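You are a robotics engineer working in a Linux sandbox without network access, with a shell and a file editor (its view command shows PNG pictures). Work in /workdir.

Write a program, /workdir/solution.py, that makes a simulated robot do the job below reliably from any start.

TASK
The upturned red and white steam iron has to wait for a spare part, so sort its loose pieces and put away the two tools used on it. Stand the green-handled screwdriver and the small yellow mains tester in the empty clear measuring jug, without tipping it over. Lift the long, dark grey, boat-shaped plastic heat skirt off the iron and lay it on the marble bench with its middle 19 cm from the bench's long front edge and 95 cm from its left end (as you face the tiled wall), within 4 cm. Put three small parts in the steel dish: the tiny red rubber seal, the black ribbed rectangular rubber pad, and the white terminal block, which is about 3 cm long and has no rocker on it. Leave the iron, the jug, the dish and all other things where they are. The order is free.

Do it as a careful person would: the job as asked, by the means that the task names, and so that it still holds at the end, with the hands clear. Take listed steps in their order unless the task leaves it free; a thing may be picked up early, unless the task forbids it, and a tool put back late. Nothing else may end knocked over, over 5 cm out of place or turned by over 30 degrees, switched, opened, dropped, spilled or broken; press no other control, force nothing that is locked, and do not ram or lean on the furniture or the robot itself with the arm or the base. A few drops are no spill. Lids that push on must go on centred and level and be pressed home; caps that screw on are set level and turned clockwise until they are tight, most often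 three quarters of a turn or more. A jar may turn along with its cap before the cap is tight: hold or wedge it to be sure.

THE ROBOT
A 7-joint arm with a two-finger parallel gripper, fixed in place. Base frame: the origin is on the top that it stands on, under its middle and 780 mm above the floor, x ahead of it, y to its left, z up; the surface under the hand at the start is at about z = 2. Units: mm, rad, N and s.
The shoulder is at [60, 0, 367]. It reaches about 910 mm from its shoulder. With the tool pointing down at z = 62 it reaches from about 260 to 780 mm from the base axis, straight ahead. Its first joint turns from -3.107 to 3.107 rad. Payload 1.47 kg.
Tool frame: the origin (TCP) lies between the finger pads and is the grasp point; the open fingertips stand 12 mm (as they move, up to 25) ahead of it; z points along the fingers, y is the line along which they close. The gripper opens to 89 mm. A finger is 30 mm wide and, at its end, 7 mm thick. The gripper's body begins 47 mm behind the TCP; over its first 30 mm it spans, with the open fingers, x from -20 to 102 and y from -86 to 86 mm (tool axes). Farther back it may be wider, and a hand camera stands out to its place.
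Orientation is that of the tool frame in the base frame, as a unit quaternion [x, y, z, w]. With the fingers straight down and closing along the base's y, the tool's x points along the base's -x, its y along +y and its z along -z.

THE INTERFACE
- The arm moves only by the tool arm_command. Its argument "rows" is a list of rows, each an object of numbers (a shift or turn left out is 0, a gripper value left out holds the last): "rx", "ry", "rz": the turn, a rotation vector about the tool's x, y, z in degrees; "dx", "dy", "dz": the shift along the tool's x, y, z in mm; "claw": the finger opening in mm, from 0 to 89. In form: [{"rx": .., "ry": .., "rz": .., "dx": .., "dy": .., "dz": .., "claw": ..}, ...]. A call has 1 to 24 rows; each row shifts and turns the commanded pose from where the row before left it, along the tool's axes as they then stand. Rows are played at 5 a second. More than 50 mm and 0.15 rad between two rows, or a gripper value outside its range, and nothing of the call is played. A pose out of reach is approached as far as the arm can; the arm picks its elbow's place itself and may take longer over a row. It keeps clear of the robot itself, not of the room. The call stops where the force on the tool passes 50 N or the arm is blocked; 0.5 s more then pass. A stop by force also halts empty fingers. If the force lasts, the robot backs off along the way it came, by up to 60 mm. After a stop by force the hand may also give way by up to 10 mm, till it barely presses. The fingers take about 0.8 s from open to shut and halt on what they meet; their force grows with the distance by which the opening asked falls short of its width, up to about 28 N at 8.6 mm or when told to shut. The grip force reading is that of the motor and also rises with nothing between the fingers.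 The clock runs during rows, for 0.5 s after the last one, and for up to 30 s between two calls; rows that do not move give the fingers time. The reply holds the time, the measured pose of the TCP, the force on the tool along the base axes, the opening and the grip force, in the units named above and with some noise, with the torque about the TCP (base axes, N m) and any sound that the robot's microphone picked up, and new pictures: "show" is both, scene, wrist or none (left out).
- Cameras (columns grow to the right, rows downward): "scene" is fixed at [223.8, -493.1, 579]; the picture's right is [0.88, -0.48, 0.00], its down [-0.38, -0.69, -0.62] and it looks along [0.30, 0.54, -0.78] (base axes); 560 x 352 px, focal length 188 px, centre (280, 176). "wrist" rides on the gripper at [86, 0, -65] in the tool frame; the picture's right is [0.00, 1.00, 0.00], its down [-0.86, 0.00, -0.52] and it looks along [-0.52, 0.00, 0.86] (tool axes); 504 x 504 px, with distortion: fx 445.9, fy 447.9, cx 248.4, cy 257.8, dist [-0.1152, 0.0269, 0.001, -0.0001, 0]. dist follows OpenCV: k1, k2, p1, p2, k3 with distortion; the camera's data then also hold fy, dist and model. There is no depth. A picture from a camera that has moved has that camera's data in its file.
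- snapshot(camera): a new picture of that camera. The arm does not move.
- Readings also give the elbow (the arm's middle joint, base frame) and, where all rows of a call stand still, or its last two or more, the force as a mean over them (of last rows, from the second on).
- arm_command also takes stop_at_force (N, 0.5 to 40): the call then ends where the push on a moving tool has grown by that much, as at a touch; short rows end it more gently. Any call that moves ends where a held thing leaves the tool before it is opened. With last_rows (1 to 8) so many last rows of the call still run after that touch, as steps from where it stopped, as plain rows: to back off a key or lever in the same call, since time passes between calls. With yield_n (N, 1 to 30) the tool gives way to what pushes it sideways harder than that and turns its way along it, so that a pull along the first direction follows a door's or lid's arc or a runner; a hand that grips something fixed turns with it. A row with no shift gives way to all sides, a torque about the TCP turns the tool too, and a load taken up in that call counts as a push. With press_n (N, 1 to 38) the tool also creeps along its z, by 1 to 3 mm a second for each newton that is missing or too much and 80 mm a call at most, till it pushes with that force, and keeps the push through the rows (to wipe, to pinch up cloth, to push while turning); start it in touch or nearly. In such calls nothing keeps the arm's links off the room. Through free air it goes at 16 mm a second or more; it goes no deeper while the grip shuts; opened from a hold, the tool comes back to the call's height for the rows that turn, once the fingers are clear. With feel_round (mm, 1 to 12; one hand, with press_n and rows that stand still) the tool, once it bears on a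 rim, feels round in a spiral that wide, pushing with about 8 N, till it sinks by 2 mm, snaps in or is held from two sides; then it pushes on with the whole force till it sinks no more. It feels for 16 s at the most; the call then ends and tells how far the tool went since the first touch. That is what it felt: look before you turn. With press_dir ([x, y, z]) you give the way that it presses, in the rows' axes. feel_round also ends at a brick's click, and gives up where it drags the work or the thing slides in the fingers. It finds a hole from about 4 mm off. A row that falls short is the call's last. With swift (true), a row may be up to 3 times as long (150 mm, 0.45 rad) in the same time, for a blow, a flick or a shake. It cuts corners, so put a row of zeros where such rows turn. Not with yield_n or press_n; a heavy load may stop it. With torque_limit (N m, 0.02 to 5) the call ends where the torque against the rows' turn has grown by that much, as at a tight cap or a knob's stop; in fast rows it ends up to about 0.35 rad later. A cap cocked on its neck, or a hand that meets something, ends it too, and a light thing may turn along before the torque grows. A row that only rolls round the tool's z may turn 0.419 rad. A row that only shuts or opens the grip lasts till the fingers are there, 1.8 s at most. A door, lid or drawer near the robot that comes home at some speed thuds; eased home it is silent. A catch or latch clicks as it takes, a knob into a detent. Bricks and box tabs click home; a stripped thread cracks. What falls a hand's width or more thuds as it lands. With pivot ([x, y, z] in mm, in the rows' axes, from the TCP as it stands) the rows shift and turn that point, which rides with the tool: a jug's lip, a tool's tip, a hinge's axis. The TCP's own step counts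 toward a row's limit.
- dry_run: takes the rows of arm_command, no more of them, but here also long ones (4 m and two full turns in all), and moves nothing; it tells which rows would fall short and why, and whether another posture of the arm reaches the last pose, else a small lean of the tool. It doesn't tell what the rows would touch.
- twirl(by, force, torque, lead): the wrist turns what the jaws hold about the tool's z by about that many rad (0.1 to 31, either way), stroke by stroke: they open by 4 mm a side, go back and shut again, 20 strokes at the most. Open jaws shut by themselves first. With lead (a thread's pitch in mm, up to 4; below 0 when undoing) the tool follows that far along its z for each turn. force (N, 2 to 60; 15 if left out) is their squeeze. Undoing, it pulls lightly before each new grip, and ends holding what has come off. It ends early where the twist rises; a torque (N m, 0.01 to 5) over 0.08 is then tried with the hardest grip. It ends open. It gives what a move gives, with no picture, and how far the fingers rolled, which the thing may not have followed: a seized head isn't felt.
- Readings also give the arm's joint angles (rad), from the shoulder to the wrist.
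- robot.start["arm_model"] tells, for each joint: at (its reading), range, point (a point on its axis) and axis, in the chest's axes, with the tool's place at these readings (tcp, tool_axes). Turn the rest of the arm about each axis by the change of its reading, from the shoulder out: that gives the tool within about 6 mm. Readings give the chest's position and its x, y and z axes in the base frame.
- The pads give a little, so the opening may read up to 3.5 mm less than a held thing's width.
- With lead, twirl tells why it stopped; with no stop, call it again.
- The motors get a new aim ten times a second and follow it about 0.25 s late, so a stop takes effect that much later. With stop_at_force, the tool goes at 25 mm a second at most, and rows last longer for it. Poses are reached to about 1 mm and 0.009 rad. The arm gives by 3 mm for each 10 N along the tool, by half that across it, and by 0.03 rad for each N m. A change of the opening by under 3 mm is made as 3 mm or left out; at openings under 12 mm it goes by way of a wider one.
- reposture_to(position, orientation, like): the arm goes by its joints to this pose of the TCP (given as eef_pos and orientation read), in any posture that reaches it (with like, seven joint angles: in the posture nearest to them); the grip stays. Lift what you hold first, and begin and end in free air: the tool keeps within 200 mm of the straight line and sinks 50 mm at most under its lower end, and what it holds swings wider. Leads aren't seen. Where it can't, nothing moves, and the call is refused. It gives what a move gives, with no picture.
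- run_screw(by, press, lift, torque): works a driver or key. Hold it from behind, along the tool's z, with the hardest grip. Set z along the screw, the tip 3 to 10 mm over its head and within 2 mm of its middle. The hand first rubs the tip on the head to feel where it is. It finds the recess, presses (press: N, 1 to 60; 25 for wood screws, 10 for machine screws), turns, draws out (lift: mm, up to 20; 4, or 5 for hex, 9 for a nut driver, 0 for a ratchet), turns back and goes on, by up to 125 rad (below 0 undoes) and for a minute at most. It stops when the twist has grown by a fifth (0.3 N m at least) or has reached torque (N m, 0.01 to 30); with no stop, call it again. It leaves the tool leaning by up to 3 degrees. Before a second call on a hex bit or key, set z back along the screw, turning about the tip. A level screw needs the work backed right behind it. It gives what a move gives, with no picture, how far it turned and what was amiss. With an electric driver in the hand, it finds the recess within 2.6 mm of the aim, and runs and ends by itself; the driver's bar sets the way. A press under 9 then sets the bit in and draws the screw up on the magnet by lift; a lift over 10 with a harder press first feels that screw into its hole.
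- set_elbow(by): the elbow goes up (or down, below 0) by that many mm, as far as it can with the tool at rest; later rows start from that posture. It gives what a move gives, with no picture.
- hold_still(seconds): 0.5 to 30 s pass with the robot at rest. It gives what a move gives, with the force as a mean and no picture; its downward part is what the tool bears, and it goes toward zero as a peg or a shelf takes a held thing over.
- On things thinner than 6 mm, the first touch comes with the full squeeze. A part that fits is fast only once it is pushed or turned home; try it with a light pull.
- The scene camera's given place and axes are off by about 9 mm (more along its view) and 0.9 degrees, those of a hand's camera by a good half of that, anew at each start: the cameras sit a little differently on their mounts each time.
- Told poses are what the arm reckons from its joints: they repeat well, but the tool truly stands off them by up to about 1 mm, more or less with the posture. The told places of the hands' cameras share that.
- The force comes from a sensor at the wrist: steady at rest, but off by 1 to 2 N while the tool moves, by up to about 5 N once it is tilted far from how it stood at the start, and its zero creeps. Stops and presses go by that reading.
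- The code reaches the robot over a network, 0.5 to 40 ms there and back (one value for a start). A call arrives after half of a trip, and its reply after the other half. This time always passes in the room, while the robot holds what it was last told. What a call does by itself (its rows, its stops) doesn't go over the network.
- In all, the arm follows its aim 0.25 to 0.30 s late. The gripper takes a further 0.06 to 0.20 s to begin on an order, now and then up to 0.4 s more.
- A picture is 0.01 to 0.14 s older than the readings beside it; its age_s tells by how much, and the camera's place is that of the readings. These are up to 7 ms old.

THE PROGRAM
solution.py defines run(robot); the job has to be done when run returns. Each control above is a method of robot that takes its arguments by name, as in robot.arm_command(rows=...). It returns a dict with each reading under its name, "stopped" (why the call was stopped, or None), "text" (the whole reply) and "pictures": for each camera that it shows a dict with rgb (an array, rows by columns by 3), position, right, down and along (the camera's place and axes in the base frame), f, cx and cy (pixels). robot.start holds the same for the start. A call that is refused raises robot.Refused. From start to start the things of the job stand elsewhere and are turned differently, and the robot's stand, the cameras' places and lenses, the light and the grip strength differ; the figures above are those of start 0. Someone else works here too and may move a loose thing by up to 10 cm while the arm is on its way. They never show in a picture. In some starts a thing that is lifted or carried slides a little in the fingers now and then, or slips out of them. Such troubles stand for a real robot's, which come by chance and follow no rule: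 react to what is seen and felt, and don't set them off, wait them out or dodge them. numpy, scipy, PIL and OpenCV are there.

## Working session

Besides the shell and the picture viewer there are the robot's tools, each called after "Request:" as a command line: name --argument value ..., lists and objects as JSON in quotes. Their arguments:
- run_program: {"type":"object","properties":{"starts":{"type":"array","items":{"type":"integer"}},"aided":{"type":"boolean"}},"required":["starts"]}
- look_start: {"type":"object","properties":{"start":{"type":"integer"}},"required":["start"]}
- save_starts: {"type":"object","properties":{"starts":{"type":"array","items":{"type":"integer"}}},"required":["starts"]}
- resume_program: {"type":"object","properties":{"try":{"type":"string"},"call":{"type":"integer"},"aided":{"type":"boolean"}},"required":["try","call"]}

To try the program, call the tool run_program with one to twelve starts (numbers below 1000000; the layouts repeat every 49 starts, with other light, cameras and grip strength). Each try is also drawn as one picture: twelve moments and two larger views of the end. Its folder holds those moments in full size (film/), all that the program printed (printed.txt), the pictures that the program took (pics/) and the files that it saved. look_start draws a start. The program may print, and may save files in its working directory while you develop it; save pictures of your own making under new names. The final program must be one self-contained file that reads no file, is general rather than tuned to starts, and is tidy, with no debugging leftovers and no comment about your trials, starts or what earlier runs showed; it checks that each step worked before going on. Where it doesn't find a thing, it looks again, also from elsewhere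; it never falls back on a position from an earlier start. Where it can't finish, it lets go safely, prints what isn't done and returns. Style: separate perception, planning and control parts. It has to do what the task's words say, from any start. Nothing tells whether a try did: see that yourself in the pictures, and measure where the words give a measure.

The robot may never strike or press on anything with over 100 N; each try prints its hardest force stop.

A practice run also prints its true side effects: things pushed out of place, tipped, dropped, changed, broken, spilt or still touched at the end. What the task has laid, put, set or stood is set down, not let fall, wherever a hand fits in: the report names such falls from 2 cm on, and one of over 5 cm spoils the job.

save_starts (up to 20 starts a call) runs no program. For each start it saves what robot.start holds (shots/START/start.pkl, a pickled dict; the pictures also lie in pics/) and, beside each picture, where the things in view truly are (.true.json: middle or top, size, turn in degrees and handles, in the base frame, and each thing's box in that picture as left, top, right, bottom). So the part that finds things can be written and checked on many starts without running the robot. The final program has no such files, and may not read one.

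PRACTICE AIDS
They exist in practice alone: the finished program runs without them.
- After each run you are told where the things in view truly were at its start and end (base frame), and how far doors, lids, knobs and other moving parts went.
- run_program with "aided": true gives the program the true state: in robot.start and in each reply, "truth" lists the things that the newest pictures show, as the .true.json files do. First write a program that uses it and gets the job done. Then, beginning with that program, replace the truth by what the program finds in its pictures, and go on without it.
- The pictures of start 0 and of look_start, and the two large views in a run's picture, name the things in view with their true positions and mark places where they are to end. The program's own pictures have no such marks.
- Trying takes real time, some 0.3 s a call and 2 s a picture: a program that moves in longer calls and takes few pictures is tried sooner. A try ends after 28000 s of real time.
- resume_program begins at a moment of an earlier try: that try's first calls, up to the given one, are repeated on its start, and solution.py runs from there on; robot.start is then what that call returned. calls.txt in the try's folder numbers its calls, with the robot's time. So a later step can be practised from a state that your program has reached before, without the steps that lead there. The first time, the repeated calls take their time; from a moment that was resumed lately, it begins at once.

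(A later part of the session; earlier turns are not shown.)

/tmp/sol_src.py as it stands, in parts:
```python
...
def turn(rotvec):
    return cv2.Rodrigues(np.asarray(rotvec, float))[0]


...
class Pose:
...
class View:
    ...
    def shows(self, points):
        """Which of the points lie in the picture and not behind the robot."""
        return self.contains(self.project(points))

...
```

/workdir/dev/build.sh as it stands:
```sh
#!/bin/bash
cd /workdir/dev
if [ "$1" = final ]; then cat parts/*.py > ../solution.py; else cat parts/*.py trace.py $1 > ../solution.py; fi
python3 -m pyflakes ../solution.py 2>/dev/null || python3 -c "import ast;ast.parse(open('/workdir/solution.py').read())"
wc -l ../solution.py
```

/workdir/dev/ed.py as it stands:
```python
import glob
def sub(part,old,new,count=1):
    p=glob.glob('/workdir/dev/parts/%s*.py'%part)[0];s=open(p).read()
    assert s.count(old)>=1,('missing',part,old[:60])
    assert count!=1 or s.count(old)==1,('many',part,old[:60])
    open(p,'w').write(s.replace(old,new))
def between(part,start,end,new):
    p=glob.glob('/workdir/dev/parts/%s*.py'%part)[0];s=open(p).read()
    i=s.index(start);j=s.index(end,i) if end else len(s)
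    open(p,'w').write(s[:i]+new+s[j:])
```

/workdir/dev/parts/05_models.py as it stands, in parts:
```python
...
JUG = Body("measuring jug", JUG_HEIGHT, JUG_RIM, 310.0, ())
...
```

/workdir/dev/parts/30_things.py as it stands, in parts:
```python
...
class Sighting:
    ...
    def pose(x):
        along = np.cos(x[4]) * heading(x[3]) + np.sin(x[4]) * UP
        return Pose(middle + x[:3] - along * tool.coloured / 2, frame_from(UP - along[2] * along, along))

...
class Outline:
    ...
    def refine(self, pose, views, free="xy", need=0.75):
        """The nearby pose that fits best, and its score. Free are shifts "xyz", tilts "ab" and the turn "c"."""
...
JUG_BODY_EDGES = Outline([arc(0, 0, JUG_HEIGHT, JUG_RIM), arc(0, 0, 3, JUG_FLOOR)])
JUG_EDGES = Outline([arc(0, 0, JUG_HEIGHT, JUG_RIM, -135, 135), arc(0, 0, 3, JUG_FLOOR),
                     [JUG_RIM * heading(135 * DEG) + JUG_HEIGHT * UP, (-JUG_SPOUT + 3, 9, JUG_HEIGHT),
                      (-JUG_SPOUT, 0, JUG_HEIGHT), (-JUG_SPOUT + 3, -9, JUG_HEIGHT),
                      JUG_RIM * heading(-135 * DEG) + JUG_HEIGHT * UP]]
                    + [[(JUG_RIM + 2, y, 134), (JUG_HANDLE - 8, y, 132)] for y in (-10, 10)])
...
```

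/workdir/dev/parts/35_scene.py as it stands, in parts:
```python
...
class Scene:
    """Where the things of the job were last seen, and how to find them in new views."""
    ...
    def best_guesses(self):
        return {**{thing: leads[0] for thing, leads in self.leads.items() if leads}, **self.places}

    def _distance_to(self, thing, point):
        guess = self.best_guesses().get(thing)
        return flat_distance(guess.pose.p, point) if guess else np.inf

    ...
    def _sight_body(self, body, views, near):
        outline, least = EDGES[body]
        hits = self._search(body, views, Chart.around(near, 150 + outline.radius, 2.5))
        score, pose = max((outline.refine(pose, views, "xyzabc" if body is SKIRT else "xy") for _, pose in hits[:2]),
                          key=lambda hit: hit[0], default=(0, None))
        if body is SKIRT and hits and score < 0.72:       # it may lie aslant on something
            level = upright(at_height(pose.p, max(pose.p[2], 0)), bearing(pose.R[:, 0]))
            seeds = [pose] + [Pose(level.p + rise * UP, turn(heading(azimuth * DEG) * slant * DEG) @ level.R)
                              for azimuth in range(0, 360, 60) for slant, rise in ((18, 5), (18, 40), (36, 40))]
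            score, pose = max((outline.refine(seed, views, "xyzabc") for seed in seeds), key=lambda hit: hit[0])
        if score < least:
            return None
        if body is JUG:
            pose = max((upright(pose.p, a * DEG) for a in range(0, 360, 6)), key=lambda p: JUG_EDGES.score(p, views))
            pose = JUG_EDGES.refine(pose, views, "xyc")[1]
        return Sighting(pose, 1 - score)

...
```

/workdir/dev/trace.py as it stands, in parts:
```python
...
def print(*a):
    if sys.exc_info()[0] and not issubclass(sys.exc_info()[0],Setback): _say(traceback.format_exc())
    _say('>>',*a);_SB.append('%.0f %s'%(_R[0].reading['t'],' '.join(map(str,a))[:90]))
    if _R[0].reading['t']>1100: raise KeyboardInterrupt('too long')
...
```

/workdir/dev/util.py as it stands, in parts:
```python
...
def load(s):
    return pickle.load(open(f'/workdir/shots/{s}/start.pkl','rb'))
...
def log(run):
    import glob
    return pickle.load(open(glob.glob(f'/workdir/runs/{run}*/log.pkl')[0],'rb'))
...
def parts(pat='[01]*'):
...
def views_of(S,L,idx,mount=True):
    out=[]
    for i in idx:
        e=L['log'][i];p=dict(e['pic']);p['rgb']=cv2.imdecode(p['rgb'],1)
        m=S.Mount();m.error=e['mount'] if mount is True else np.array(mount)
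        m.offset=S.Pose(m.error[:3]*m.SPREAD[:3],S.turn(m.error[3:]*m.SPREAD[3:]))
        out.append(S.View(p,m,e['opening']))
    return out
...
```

```bash
cd /workdir/dev; cat heldviews.py; cat util.py | head -80; cat parts/10_camera.py
```

```text
import sys,glob,pickle,cv2,numpy as np
sys.path.insert(0,'/workdir/dev')
from util import *
ims=[]
for d in sorted(glob.glob(f'/workdir/runs/{sys.argv[1]}_start*')):
    L=pickle.load(open(d+'/log.pkl','rb'))['log']
    for i,e in enumerate(L):
        if e['held'] and any(c[0]=='inspect' for c in e['ctx']):
            ims.append(label(cv2.resize(cv2.imdecode(e['pic']['rgb'],1),None,fx=.6,fy=.6,interpolation=cv2.INTER_AREA),d[-4:]+' %d'%i))
save('held.png',grid(ims[:20],4))
import pickle, json, numpy as np, cv2
def load(s):
    return pickle.load(open(f'/workdir/shots/{s}/start.pkl','rb'))
def truth(s):
    T={}
    for c in ('scene','wrist'):
        for t in json.load(open(f'/workdir/shots/{s}/pics/000_{c}.true.json'))['things']:
            T.setdefault(t['name'],dict(t))
            if 'box' in t: T[t['name']]['box_'+c]=t['box']
    return T
def save(name,rgb):
    cv2.imwrite('/workdir/view/'+name,np.ascontiguousarray(rgb[:,:,::-1]))
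def grid(ims,n):
    ims=list(ims)
    while len(ims)%n: ims.append(np.zeros_like(ims[0]))
    return np.vstack([np.hstack(ims[i:i+n]) for i in range(0,len(ims),n)])
def label(im,t):
    im=np.ascontiguousarray(im).copy(); cv2.putText(im,str(t),(5,20),0,0.7,(255,255,0),2); return im
def bench_frame(T):
    b=T['bench front strip']; a=np.radians(b['yaw']); R=np.array([[np.cos(a),-np.sin(a)],[np.sin(a),np.cos(a)]])
    return np.array(b['top'][:2]),R,b['yaw']
def log(run):
    import glob
    return pickle.load(open(glob.glob(f'/workdir/runs/{run}*/log.pkl')[0],'rb'))
def pic(r):
    return list(r['pictures'].values())[0]
def up(im,k):
    return cv2.resize(np.ascontiguousarray(im),None,fx=k,fy=k,interpolation=cv2.INTER_CUBIC)
def parts(pat='[01]*'):
    import glob
    g={}
    src=''.join(open(f).read() for f in sorted(glob.glob('/workdir/dev/parts/'+pat+'.py')))
    import types,sys
    m=types.ModuleType('sol');sys.modules['sol']=m
    open('/tmp/sol_src.py','w').write(src)
    exec(compile(src,'/tmp/sol_src.py','exec'),m.__dict__)
    return m
def ortho(S,v,pose,xr,yr,res,z=0,ticks=20):
    xs=np.arange(xr[0],xr[1],res);ys=np.arange(yr[1],yr[0],-res);X,Y=np.meshgrid(xs,ys)
    P=pose(np.stack([X,Y,np.full_like(X,z)],-1));im=v.sample(v.rgb,P).copy()
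    im=(255*(im/255.)**0.7).astype(np.uint8)
    if ticks:
      for x in range(int(np.ceil(xr[0]/ticks))*ticks,xr[1],ticks):
        for y in range(int(np.ceil(yr[0]/ticks))*ticks,yr[1],ticks):
            cv2.drawMarker(im,(int((x-xr[0])/res),int((yr[1]-y)/res)),(0,255,0) if x and y else (255,255,0),0,5)
    return im
def true_world(S,T):
    W={}
    def P(n,z,dyaw=0):
        t=T[n];return S.Pose(np.array([*t['centre'][:2],z],float),S.turn(S.UP*(t['yaw']+dyaw)*S.DEG))
    for n,k in (('red steam seal','seal'),('terminal block','block'),('black ribbed rubber pad','pad'),('steel parts dish','dish'),('iron heat skirt','skirt')):
        if n in T: W[k]=P(n,T[n]['foot_top_z'][0])
    j=P('measuring jug',2);W['jug']=S.Pose(j([-14,0,0]),j.R)
    t=P('yellow mains tester',8.7,-90);W['tester']=S.Pose(t([-65.5,0,0]),t.R)
    t=P('green screwdriver',16.5,-90);W['driver']=S.Pose(t([-115.5,0,0]),t.R)
    b=T['bench front strip'];b=S.Pose(np.array(b['top'],float),S.turn(S.UP*b['yaw']*S.DEG));W['bench']=S.Pose(b([-1050,-130,0]),b.R)
    return W
def views_of(S,L,idx,mount=True):
    out=[]
    for i in idx:
        e=L['log'][i];p=dict(e['pic']);p['rgb']=cv2.imdecode(p['rgb'],1)
        m=S.Mount();m.error=e['mount'] if mount is True else np.array(mount)
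        m.offset=S.Pose(m.error[:3]*m.SPREAD[:3],S.turn(m.error[3:]*m.SPREAD[3:]))
        out.append(S.View(p,m,e['opening']))
    return out
def survey_idx(L):
    out=[]
    for i,e in enumerate(L['log']):
        if ('survey',) not in e['ctx']: break
        out.append(i)
    return out
def survey_views(S,L):
    idx=survey_idx(L);return views_of(S,L,idx,L['log'][idx[-1]+1]['mount'])
# ======================================================================================
# Perception: cameras
# ======================================================================================

OUT_OF_VIEW = -1e4


class Mount:
    """How the hand camera truly sits, found from features matched between its pictures."""

    SPREAD = np.array([4.0] * 3 + [0.007] * 3)

    def __init__(self):
        self.error = np.zeros(6)
        self.offset = Pose(np.zeros(3), np.eye(3))
        self.seen = []
        self.matches = []
        self.sift = cv2.SIFT_create(900, contrastThreshold=0.02)

    def learn(self, view):
        grey = cv2.cvtColor(view.rgb, cv2.COLOR_RGB2GRAY)
        keys, words = self.sift.detectAndCompute(grey, view.inner.astype(np.uint8))
        if len(keys) < 20:
            return
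        rays = view.own_rays([k.pt for k in keys])
        known = len(self.matches)
        for other, other_rays, other_words in self.seen:
            if np.linalg.norm(view.told.p - other.p) < 30:
                continue
            pairs = [(a.queryIdx, a.trainIdx)
                     for a, b in cv2.BFMatcher().knnMatch(words, other_words, k=2)
                     if a.distance < 0.75 * b.distance]
            if len(pairs) >= 8:
                i, j = np.array(pairs).T
                step = view.told.inverse() * other
                miss = self._ray_miss(self.offset, step.p, step.R, rays[i], other_rays[j])
                good = np.flatnonzero(np.abs(miss) < 0.027)[:80]
                if len(good) >= 8:
                    self.matches += [(step.p, step.R, rays[i[k]], other_rays[j[k]], 8 / (8 + len(good))) for k in good]
        self.seen.append((view.told, rays, words))
        if len(self.matches) > known:
            self._solve(view.K[0, 0])

    @staticmethod
    def _ray_miss(offset, shift, rotation, first, second):
        """By what angle matched rays fail to meet, where the told camera has moved so between them."""
        u, v = first @ offset.R.T, (rotation @ (second @ offset.R.T)[..., None])[..., 0]
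        base = unit(shift + rotation @ offset.p - offset.p)
        bu, bv = np.cross(base, u), np.cross(base, v)
        return (bu * v).sum(1) / np.sqrt((bu ** 2 + bv ** 2).sum(1))

    def _solve(self, focal):
        *matches, weight = (np.array(column) for column in zip(*self.matches))

        def offset(x):
            return Pose(x[:3] * self.SPREAD[:3], turn(x[3:] * self.SPREAD[3:]))

        def residuals(x, scale):
            miss = focal * self._ray_miss(offset(x), *matches) / scale
            return np.concatenate([x, 2 * scale * np.sign(miss) * np.sqrt(weight * np.log1p(miss ** 2))])

        for scale in (4.0, 1.0):
            self.error = optimize.least_squares(residuals, self.error, args=(scale,), max_nfev=15).x
        self.offset = offset(self.error)


class View:
    """One picture of the hand camera, with its camera model."""

    def __init__(self, picture, mount, opening):
        self.rgb = np.ascontiguousarray(picture["rgb"])
        axes = np.column_stack([picture["right"], picture["down"], picture["along"]])
        self.told = Pose(np.array(picture["position"], float), Rotation.from_matrix(axes).as_matrix())
        self.K = np.array([[picture["f"], 0, picture["cx"]],
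                           [0, picture.get("fy", picture["f"]), picture["cy"]], [0, 0, 1.0]])
        self.dist = np.array(picture.get("dist", np.zeros(5)), float)
        self.mount = mount
        self.edge_fields = {}
        self.clear = ~self._robot_mask(opening)

    def _robot_mask(self, opening):
        """Where the fingers and the robot's stand hide the bench."""
        tip = fingertip_reach(opening) + 4
        fingers = [[(x, side * (opening / 2 + y), z) for x in (-20, 20)
                    for y, z in ((-5, tip), (12, tip), (19, tip - 14), (-5, -25), (45, -25))] for side in (-1, 1)]
        outlines = [self._pixels(HAND_CAMERA.inverse()(finger), limit=np.inf) for finger in fingers]
        return self.covered_by(outlines + [self.project(BASE_PLATE), self.project(COLUMN)])

    def covered_by(self, outlines):
        """A mask of the convex hulls of these sets of pixels."""
        mask = np.zeros(self.rgb.shape[:2], np.uint8)
        for pixels in outlines:
            pixels = pixels[pixels[:, 0] > OUT_OF_VIEW]
            if len(pixels) > 2:
                cv2.fillConvexPoly(mask, cv2.convexHull(pixels.round().astype(np.int32)), 1)
        return mask > 0

    @property
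    def pose(self):
        return self.told * self.mount.offset

    @cached_property
    def smooth(self):
        return cv2.GaussianBlur(self.rgb.astype(np.float32), (0, 0), 0.9)

    @cached_property
    def light(self):
        return self.smooth.mean(2)

    @cached_property
    def inner(self):
        """The clear part of the picture, less a small border."""
        return ndimage.binary_erosion(self.clear, iterations=3)

    def _pixels(self, local, limit=1.2):
        depth = np.maximum(local[..., 2], 1e-3)
        x, y = local[..., 0] / depth, local[..., 1] / depth
        r2 = x * x + y * y
        k1, k2, p1, p2, _ = self.dist
        near = np.minimum(r2, 1.2)
        bend = 1 + near * (k1 + near * k2)
        u = self.K[0, 0] * (x * bend + 2 * p1 * x * y + p2 * (r2 + 2 * x * x)) + self.K[0, 2]
        v = self.K[1, 1] * (y * bend + 2 * p2 * x * y + p1 * (r2 + 2 * y * y)) + self.K[1, 2]
        lost = (local[..., 2] < 1) | (r2 > limit)
        return np.where(lost[..., None], OUT_OF_VIEW, np.stack([u, v], -1))

    def project(self, points):
        return self._pixels(self.pose.inverse()(points))

    def contains(self, pixels):
        rows, cols = self.inner.shape
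        return self.inner[np.clip(pixels[..., 1], 0, rows - 1).astype(int),
                          np.clip(pixels[..., 0], 0, cols - 1).astype(int)]

    def shows(self, points):
        """Which of the points lie in the picture and not behind the robot."""
        return self.contains(self.project(points))

    def own_rays(self, pixels):
        pixels = np.asarray(pixels, np.float64).reshape(-1, 1, 2)
        flat = cv2.undistortPoints(pixels, self.K, self.dist).reshape(-1, 2)
        return unit(np.column_stack([flat, np.ones(len(flat))]))

    def rays(self, pixels):
        return self.own_rays(pixels) @ self.pose.R.T

    def on_plane(self, pixels, z):
        """Where the pixels' rays meet the level plane at height z."""
        rays, eye = self.rays(pixels), self.pose.p
        return eye + rays * ((z - eye[2]) / np.minimum(rays[:, 2:], -1e-3))

    def sample(self, image, points):
        return read_at(image, self.project(points))

    def grain(self, point):
        """The size of a pixel at the point, in mm."""
        return float(np.linalg.norm(point - self.pose.p)) / self.K[0, 0]


def read_at(image, pixels):
    pixels = pixels.astype(np.float32)
    flat = pixels.ndim == 2
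    values = cv2.remap(image, pixels[None] if flat else pixels, None, cv2.INTER_LINEAR,
                       borderMode=cv2.BORDER_REPLICATE)
    return values[0] if flat else values


class Chart:
    """A level grid of points along the axes of a frame, to redraw pictures as seen from above."""

    def __init__(self, frame, low, high, step):
        self.frame, self.low, self.step = frame, np.array(low[:2], float), step
        x, y = np.meshgrid(np.arange(low[0], high[0], step), np.arange(low[1], high[1], step))
        self.ground = frame(np.dstack([x, y, np.zeros_like(x)]))
        self.shape = x.shape

    @classmethod
    def around(cls, points, margin, step):
        points = np.atleast_2d(points)
        return cls(upright((0, 0, 0), 0), points.min(0) - margin, points.max(0) + margin, step)

    def at(self, z):
        return self.ground + z * UP

    def cells(self, points):
        return (self.frame.inverse()(points)[..., :2] - self.low) / self.step


def meeting_point(eyes, rays):
    """The point nearest to all rays, and the most by which it misses one."""
    across = [np.eye(3) - np.outer(r, r) for r in rays]
    point = np.linalg.lstsq(sum(across), sum(a @ e for a, e in zip(across, eyes)), rcond=None)[0]
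    return point, max(np.linalg.norm(a @ (point - e)) for a, e in zip(across, eyes))
```

```bash
cd /workdir; ls runs | tail -60
```

```text
033_start324
033_start327
033_start330
033_start342
034_start401
034_start404
034_start408
035_start401
035_start404
036_start323
036_start330
036_start502
036_start503
036_start504
036_start505
036_start506
036_start507
036_start508
036_start509
037_start500
037_start502
037_start506
037_start507
038_start502
038_start506
038_start507
039_start330
039_start401
039_start404
039_start507
040_start1000
040_start1001
040_start1002
040_start1003
040_start1004
040_start1005
040_start1006
040_start1007
040_start1008
040_start1009
041_start1001
041_start1002
041_start1010
041_start996
042_start1011
042_start1012
042_start1013
042_start1014
042_start1015
042_start1016
042_start1017
042_start1018
042_start1019
042_start1020
042_start1021
042_start1022
043_start1020
044_start1020
045_start1012
046_start1020
```

```bash
cd /workdir/dev; export OMP_NUM_THREADS=1; cat > t66.py <<'E'
import sys,glob,pickle
from util import *
S=parts('[0-3]*')
for d in sorted(glob.glob('/workdir/runs/04[1-6]_start*')):
    try: L=pickle.load(open(d+'/log.pkl','rb'))
    except Exception: continue
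    T={}
    for i,e in enumerate(L['log']):
        T.update(e['truth'])
        if e['held'] and any(c[0]=='inspect' and c[1]=='measuring jug' for c in e['ctx']) and 'measuring jug' in T:
            v=views_of(S,L,[i])[0]
            t=T['measuring jug'];j=S.Pose(np.array([*t['centre'][:2],2.]),S.turn(S.UP*t['yaw']*S.DEG));j=S.Pose(j([-14,0,0]),j.R)
            sc=S.Scene()
            s=sc._sight_body(S.JUG,[v],j.p)
            a,p=S.JUG_BODY_EDGES.refine(j,[v],'xy')
            b,q=S.JUG_EDGES.refine(j,[v],'xy',need=.25)
            print(d[-13:],i,e['held'][:6],'search',s and ((s.pose.p-j.p)[:2].round(0),round(1-s.misfit,2)),'true-seeded %.2f'%a,(p.p-j.p)[:2].round(0),'track %.2f'%b,(q.p-j.p)[:2].round(0),'shown %.2f'%v.shows(j(S.JUG_BODY_EDGES.points)).mean())
E
python3 t66.py
```

```text
041_start1001 27 yellow search (array([-2., -1.]), 0.7) true-seeded 0.70 [-2. -1.] track 0.67 [-1. -1.] shown 0.80
041_start1001 33 green  search (array([-1., -1.]), 0.61) true-seeded 0.61 [-1. -0.] track 0.67 [-1. -0.] shown 0.69
041_start1002 29 yellow search (array([-0.,  1.]), 0.76) true-seeded 0.75 [-0.  2.] track 0.76 [-0.  1.] shown 0.81
041_start1002 35 green  search (array([2., 1.]), 0.59) true-seeded 0.58 [2. 0.] track 0.71 [2. 1.] shown 0.69
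041_start1010 25 yellow search (array([-0., -1.]), 0.76) true-seeded 0.76 [-0. -1.] track 0.75 [ 0. -1.] shown 0.81
041_start1010 31 green  search (array([ 2., -1.]), 0.56) true-seeded 0.56 [ 1. -1.] track 0.68 [ 2. -1.] shown 0.72
/041_start996 25 yellow search (array([-3.,  0.]), 0.78) true-seeded 0.78 [-3.  0.] track 0.76 [-3.  0.] shown 0.81
/041_start996 31 green  search (array([-1.,  2.]), 0.6) true-seeded 0.59 [-2.  3.] track 0.74 [-1.  2.] shown 0.69
042_start1011 27 yellow search (array([-1.,  2.]), 0.77) true-seeded 0.78 [-1.  2.] track 0.76 [-0.  1.] shown 0.80
042_start1011 35 green  search (array([0., 1.]), 0.66) true-seeded 0.67 [0. 1.] track 0.72 [0. 1.] shown 0.70
042_start1012 33 yellow search (array([-3., -0.]), 0.79) true-seeded 0.78 [-3. -0.] track 0.78 [-3. -0.] shown 0.83
042_start1013 25 yellow search (array([1., 2.]), 0.74) true-seeded 0.74 [1. 1.] track 0.73 [1. 2.] shown 0.80
042_start1013 33 green  search (array([1., 1.]), 0.61) true-seeded 0.61 [1. 1.] track 0.70 [1. 1.] shown 0.65
042_start1014 26 yellow search (array([ 1., -2.]), 0.72) true-seeded 0.72 [ 1. -2.] track 0.72 [ 1. -2.] shown 0.81
042_start1014 32 green  search (array([ 1., -1.]), 0.68) true-seeded 0.68 [ 1. -1.] track 0.72 [ 1. -1.] shown 0.71
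042_start1015 25 yellow search (array([-1., -1.]), 0.68) true-seeded 0.68 [-1. -1.] track 0.68 [-0. -1.] shown 0.83
042_start1015 31 green  search (array([-1., -1.]), 0.6) true-seeded 0.60 [-1. -0.] track 0.67 [-1. -1.] shown 0.71
042_start1016 25 yellow search (array([-1., -1.]), 0.74) true-seeded 0.74 [-1. -2.] track 0.73 [-1. -1.] shown 0.79
042_start1016 31 green  search (array([ 1., -1.]), 0.54) true-seeded 0.54 [-1.  0.] track 0.69 [ 1. -1.] shown 0.69
042_start1017 27 yellow search (array([ 1., -2.]), 0.78) true-seeded 0.78 [ 0. -2.] track 0.75 [ 1. -2.] shown 0.81
042_start1017 33 green  search (array([ 2., -1.]), 0.67) true-seeded 0.67 [ 1. -1.] track 0.75 [ 2. -1.] shown 0.67
042_start1018 27 yellow search (array([-1.,  2.]), 0.76) true-seeded 0.77 [-0.  2.] track 0.75 [-1.  2.] shown 0.77
042_start1018 33 green  search (array([0., 0.]), 0.59) true-seeded 0.59 [0. 1.] track 0.75 [0. 0.] shown 0.64
042_start1019 25 yellow search (array([1., 2.]), 0.73) true-seeded 0.73 [1. 2.] track 0.70 [1. 2.] shown 0.77
042_start1019 31 green  search (array([1., 3.]), 0.57) true-seeded 0.57 [1. 3.] track 0.68 [1. 3.] shown 0.62
042_start1020 27 yellow search (array([-2.,  2.]), 0.71) true-seeded 0.71 [-3.  2.] track 0.73 [-2.  2.] shown 0.86
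042_start1020 33 green  search (array([-1.,  3.]), 0.38) true-seeded 0.38 [-1.  4.] track 0.42 [-1.  2.] shown 0.73
042_start1021 25 yellow search (array([-1.,  0.]), 0.65) true-seeded 0.65 [-2.  0.] track 0.69 [-1. -0.] shown 0.85
042_start1021 31 green  search (array([-1.,  0.]), 0.56) true-seeded 0.57 [-1.  1.] track 0.63 [-1.  1.] shown 0.74
042_start1022 25 yellow search (array([-1.,  1.]), 0.68) true-seeded 0.68 [-2.  0.] track 0.66 [-1.  0.] shown 0.84
042_start1022 31 green  search (array([-0.,  1.]), 0.56) true-seeded 0.56 [-1.  2.] track 0.64 [-0.  1.] shown 0.71
045_start1012 62 green  search (array([-1., -1.]), 0.73) true-seeded 0.73 [-1. -1.] track 0.79 [-1. -1.] shown 0.75
046_start1020 21 green  search (array([-2.,  2.]), 0.63) true-seeded 0.62 [-2.  2.] track 0.61 [-2.  2.] shown 0.80
```

```bash
cd /workdir/dev; python3 - <<'E'
from ed import *
sub('35','''        if body is JUG:
            pose = max((upright''','''        if body is JUG and len(views) == 1 and self._distance_to(JUG, pose.p) < 7:     # one view may miss the spout
            pose = Pose(pose.p, self.best_guesses()[JUG].pose.R)
        elif body is JUG:
            pose = max((upright''')
E
cut -c1-220 ../runs/045_start1012/trace.txt | head -90
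```

```text
  360 leads steel dish: (382 -60 2) 0° m0.15 ERR (1 -2) 
  360 leads measuring jug: (582 -319 2) 0° m0.39 ERR (3 12) 
  360 leads heat skirt: (647 171 150) 100° m0.44 ERR (-1 -4) 
  360 leads black rubber pad:  
  360 leads white terminal block: (310 668 0) 143° m0.91 (17.0, 11.0, 26.0) ERR (-47 724) | (359 466 0) 13° m0.83 (17.0, 11.0, 26.0) ERR (2 522) 
  360 leads red rubber seal: (575 -398 0) 145° m0.85 ERR (213 -309) 
  360 leads yellow mains tester: (825 414 9) 9° m0.28 ERR (257 767) 
  360 leads green screwdriver: (448 -13 16) -110° m0.21 ERR (-5 -3) 
  360 survey done, mat (28 257) edge (-85 -85 0) -45.0 mount [-0.5  1.5 -0.1 -0.2 -0.3 -0.2] [6s]
  369 sight steel dish #10 x1: (380 -58 2) 0° m0.07 ERR (-1 -0) 
  374 sight measuring jug #12 x2: (578 -332 2) -45° m0.38 ERR (-1 -1) 
  379   space yellow (568 -355 67) tilt 164 m0.64 ends (130 28) raised True true ([568.0, -353.0, 70.0], 165)
  379 sight yellow #14 x2: None 
  386 sight measuring jug #16 x2: (578 -331 2) -43° m0.38 ERR (-1 0) 
  386   in jug #16 yellow: tilt 14 {'centre': [568.0, -353.0, 70.0], 'tilt': 165} 
  392   space green (452 -8 54) tilt 81 m0.37 ends (36 52) raised True true ([453.0, -10.0, 46.0], 87)
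  392 sight green #18 x2: (452 -8 54) -110° m0.37 ERR (-1 2) 
  392   grasps 8 (0, 4.0, 0.3) [8s]
  415   follow #19: (452 -8 54) -110° m0.37 ERR (-1 2) 
  419   down p(479 64 55) z(-16 -45 -88) x(-30 -82 48) c3.7 q(19 28 3 115 -26 60 150) short 14.0 
  420 >> the fingers met something over the green screwdriver
  426   space green (453 -10 46) tilt 86 m0.33 ends (39 46) raised True true ([453.0, -10.0, 46.0], 87)
  426 sight green #21 x2: (453 -10 46) -110° m0.33 ERR (-0 0) 
  426   grasps 8 (0, 4.0, 0.3) [5s]
  435   follow #22: (453 -10 46) -110° m0.33 ERR (-0 0) 
  439   down p(470 38 55) z(-8 -22 -97) x(-33 -91 24) c8.3 q(8 16 4 132 -20 41 138) short 11.9 
  441 >> the fingers met something over the green screwdriver
  446   space green (452 -9 51) tilt 83 m0.35 ends (36 50) raised True true ([453.0, -10.0, 46.0], 87)
  446 sight green #24 x2: (452 -9 51) -110° m0.35 ERR (-1 1) 
  446   grasps 0 (0, 4.0, 0.3) 
  446   grasps 0 (0, 0.5, 0.7) 
  451   follow #25: (452 -9 51) -110° m0.35 ERR (-1 1) 
  455   down p(485 79 49) z(-5 -12 -99) x(-34 -93 13) c4.4 q(11 17 3 132 -12 36 134) short 16.4 
  456 >> the fingers met something over the green screwdriver
  462   space green (453 -10 48) tilt 86 m0.33 ends (39 47) raised True true ([453.0, -10.0, 46.0], 87)
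  462 sight green #27 x2: None 
  468 sight measuring jug #29 x2: (579 -331 2) -42° m0.38 ERR (-0 0) 
  468   in jug #29 green: False {'centre': [453.0, -10.0, 46.0], 'tilt': 87} 
  477   in jug #32 green: False {'centre': [453.0, -10.0, 46.0], 'tilt': 87} 
  477   in jug #32 green: False {'centre': [453.0, -10.0, 46.0], 'tilt': 87} 
  477   in jug #32 green: False {'centre': [453.0, -10.0, 46.0], 'tilt': 87} 
  486   space green (452 -9 46) tilt 88 m0.36 ends (41 46) raised True true ([453.0, -10.0, 46.0], 87)
  486 sight green #34 x2: None 
  495 leads green screwdriver: (456 -2 16) -109° m0.14 ERR (3 8) 
  501   space green (452 -10 47) tilt 86 m0.34 ends (39 46) raised True true ([453.0, -10.0, 46.0], 87)
  501 sight green #38 x2: None 
  532 leads heat skirt: (645 174 150) 100° m0.43 ERR (-3 -1) 
  532 leads black rubber pad:  
  532 leads white terminal block:  
  532 leads red rubber seal: (562 -424 0) 178° m0.90 (13.4, 7.0, 13.4) ERR (200 -335) 
  532 leads green screwdriver: (445 -9 16) -111° m0.21 ERR (-8 1) 
  532 survey done, mat (28 257) edge (-85 -85 0) -45.0 mount [-0.3  1.2 -0.1 -0.4 -0.5 -0.2] [4s]
  541   space green (452 -9 47) tilt 86 m0.39 ends (40 47) raised True true ([453.0, -10.0, 46.0], 87)
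  541 sight green #51 x2: None 
  541 >> the green screwdriver was not found
  548 sight measuring jug #53 x2: (578 -331 2) -42° m0.37 ERR (-1 0) 
  548   in jug #53 yellow: tilt 14 {'centre': [568.0, -353.0, 70.0], 'tilt': 165} 
  553   space green (452 -9 47) tilt 86 m0.35 ends (40 46) raised True true ([453.0, -10.0, 46.0], 87)
  553 sight green #55 x2: (452 -9 47) -110° m0.35 ERR (-1 1) 
  553   grasps 0 (0, 4.0, 0.3) 
  553   grasps 0 (0, 0.5, 0.7) 
  561   follow #56: (452 -9 47) -110° m0.35 ERR (-1 1) 
  566   down p(474 77 63) z(48 54 -70) x(-0 -79 -61) c15.3 q(-7 10 -2 154 106 39 -9) short -1.7 
  567   slide #57 green 0 true -1
  569 >> there is no clear way to go
  576   down p(474 77 63) z(48 54 -70) x(-0 -79 -61) c15.3 q(-7 10 -2 154 106 39 -9) short -1.0 
  588   space green (451 -8 52) tilt 83 m0.36 ends (37 51) raised True true ([453.0, -9.0, 46.0], 87)
  588 sight green #59 x2: (451 -8 52) -109° m0.36 ERR (-2 1) 
  588   grasps 0 (0, 4.0, 0.3) 
  588   grasps 2 (0, 0.5, 0.7) 
  596   follow #60: (451 -8 52) -109° m0.36 ERR (-2 1) 
  601   down p(462 49 66) z(3 -78 -62) x(-45 -56 69) c17.4 q(-1 44 42 114 -63 90 -166) short -2.2 
  602   slide #61 green -4 true 0
  604   holds w 31.5 
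  615 sight measuring jug #62 x1: (578 -332 2) -45° m0.27 ERR (-1 -1) 
  632   down p(585 -302 174) z(59 0 -81) x(-80 -18 -58) c1.9 q(-25 9 -9 115 42 31 104) short 2.8 
  644 sight measuring jug #65 x2: (579 -331 2) -42° m0.52 ERR (-0 0) 
  644   in jug #65 green: tilt 28 {'centre': [582.0, -316.0, 106.0], 'tilt': 149} 
  650 sight measuring jug #67 x2: (578 -331 2) -42° m0.52 ERR (-1 0) 
  650   in jug #67 green: tilt 28 {'centre': [582.0, -316.0, 106.0], 'tilt': 149} 
  650   in jug #67 yellow: tilt 14 {'centre': [568.0, -353.0, 70.0], 'tilt': 165} 
  650 >> All is put away.
  650 cpu 46 mount [-0.3  1.2 -0.1 -0.4 -0.5 -0.2]
```

```bash
cd /workdir/dev; ./build.sh; cat chk.py; rm -f ../view/*
```

```text
2483 ../solution.py
import pickle,sys,glob,numpy as np,re
for d in sorted(glob.glob('/workdir/runs/%s_*'%sys.argv[1])):
    try: L=pickle.load(open(d+'/log.pkl','rb'))['log']
    except Exception as e: print(d,e);continue
    T={}
    for e in L: T.update(e['truth'])
    if not T: continue
    c=lambda n:np.array(T[n]['centre'])
    D=c('steel parts dish');J=c('measuring jug')
    o=['%s r%.0f z%.0f'%(k,np.hypot(*(c(n)-D)[:2]),c(n)[2]) for k,n in (('pad','black ribbed rubber pad'),('blk','terminal block'),('seal','red steam seal'))]
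    o+=['%s z%.0f t%d'%(k,c(n)[2],180-T[n]['tilt']) for k,n in (('test','yellow mains tester'),('drv','green screwdriver'))]
    t=open(d+'/trace.txt').read()
    print(d[14:],*o,'| slid %d off %d ref %d noview %d stop %d'%(t.count('slid True'),t.count('off posture'),t.count('!! refused'),t.count('no view'),t.count('!! stop')),'EXC'*('Traceback' in t),sep='  ')
```

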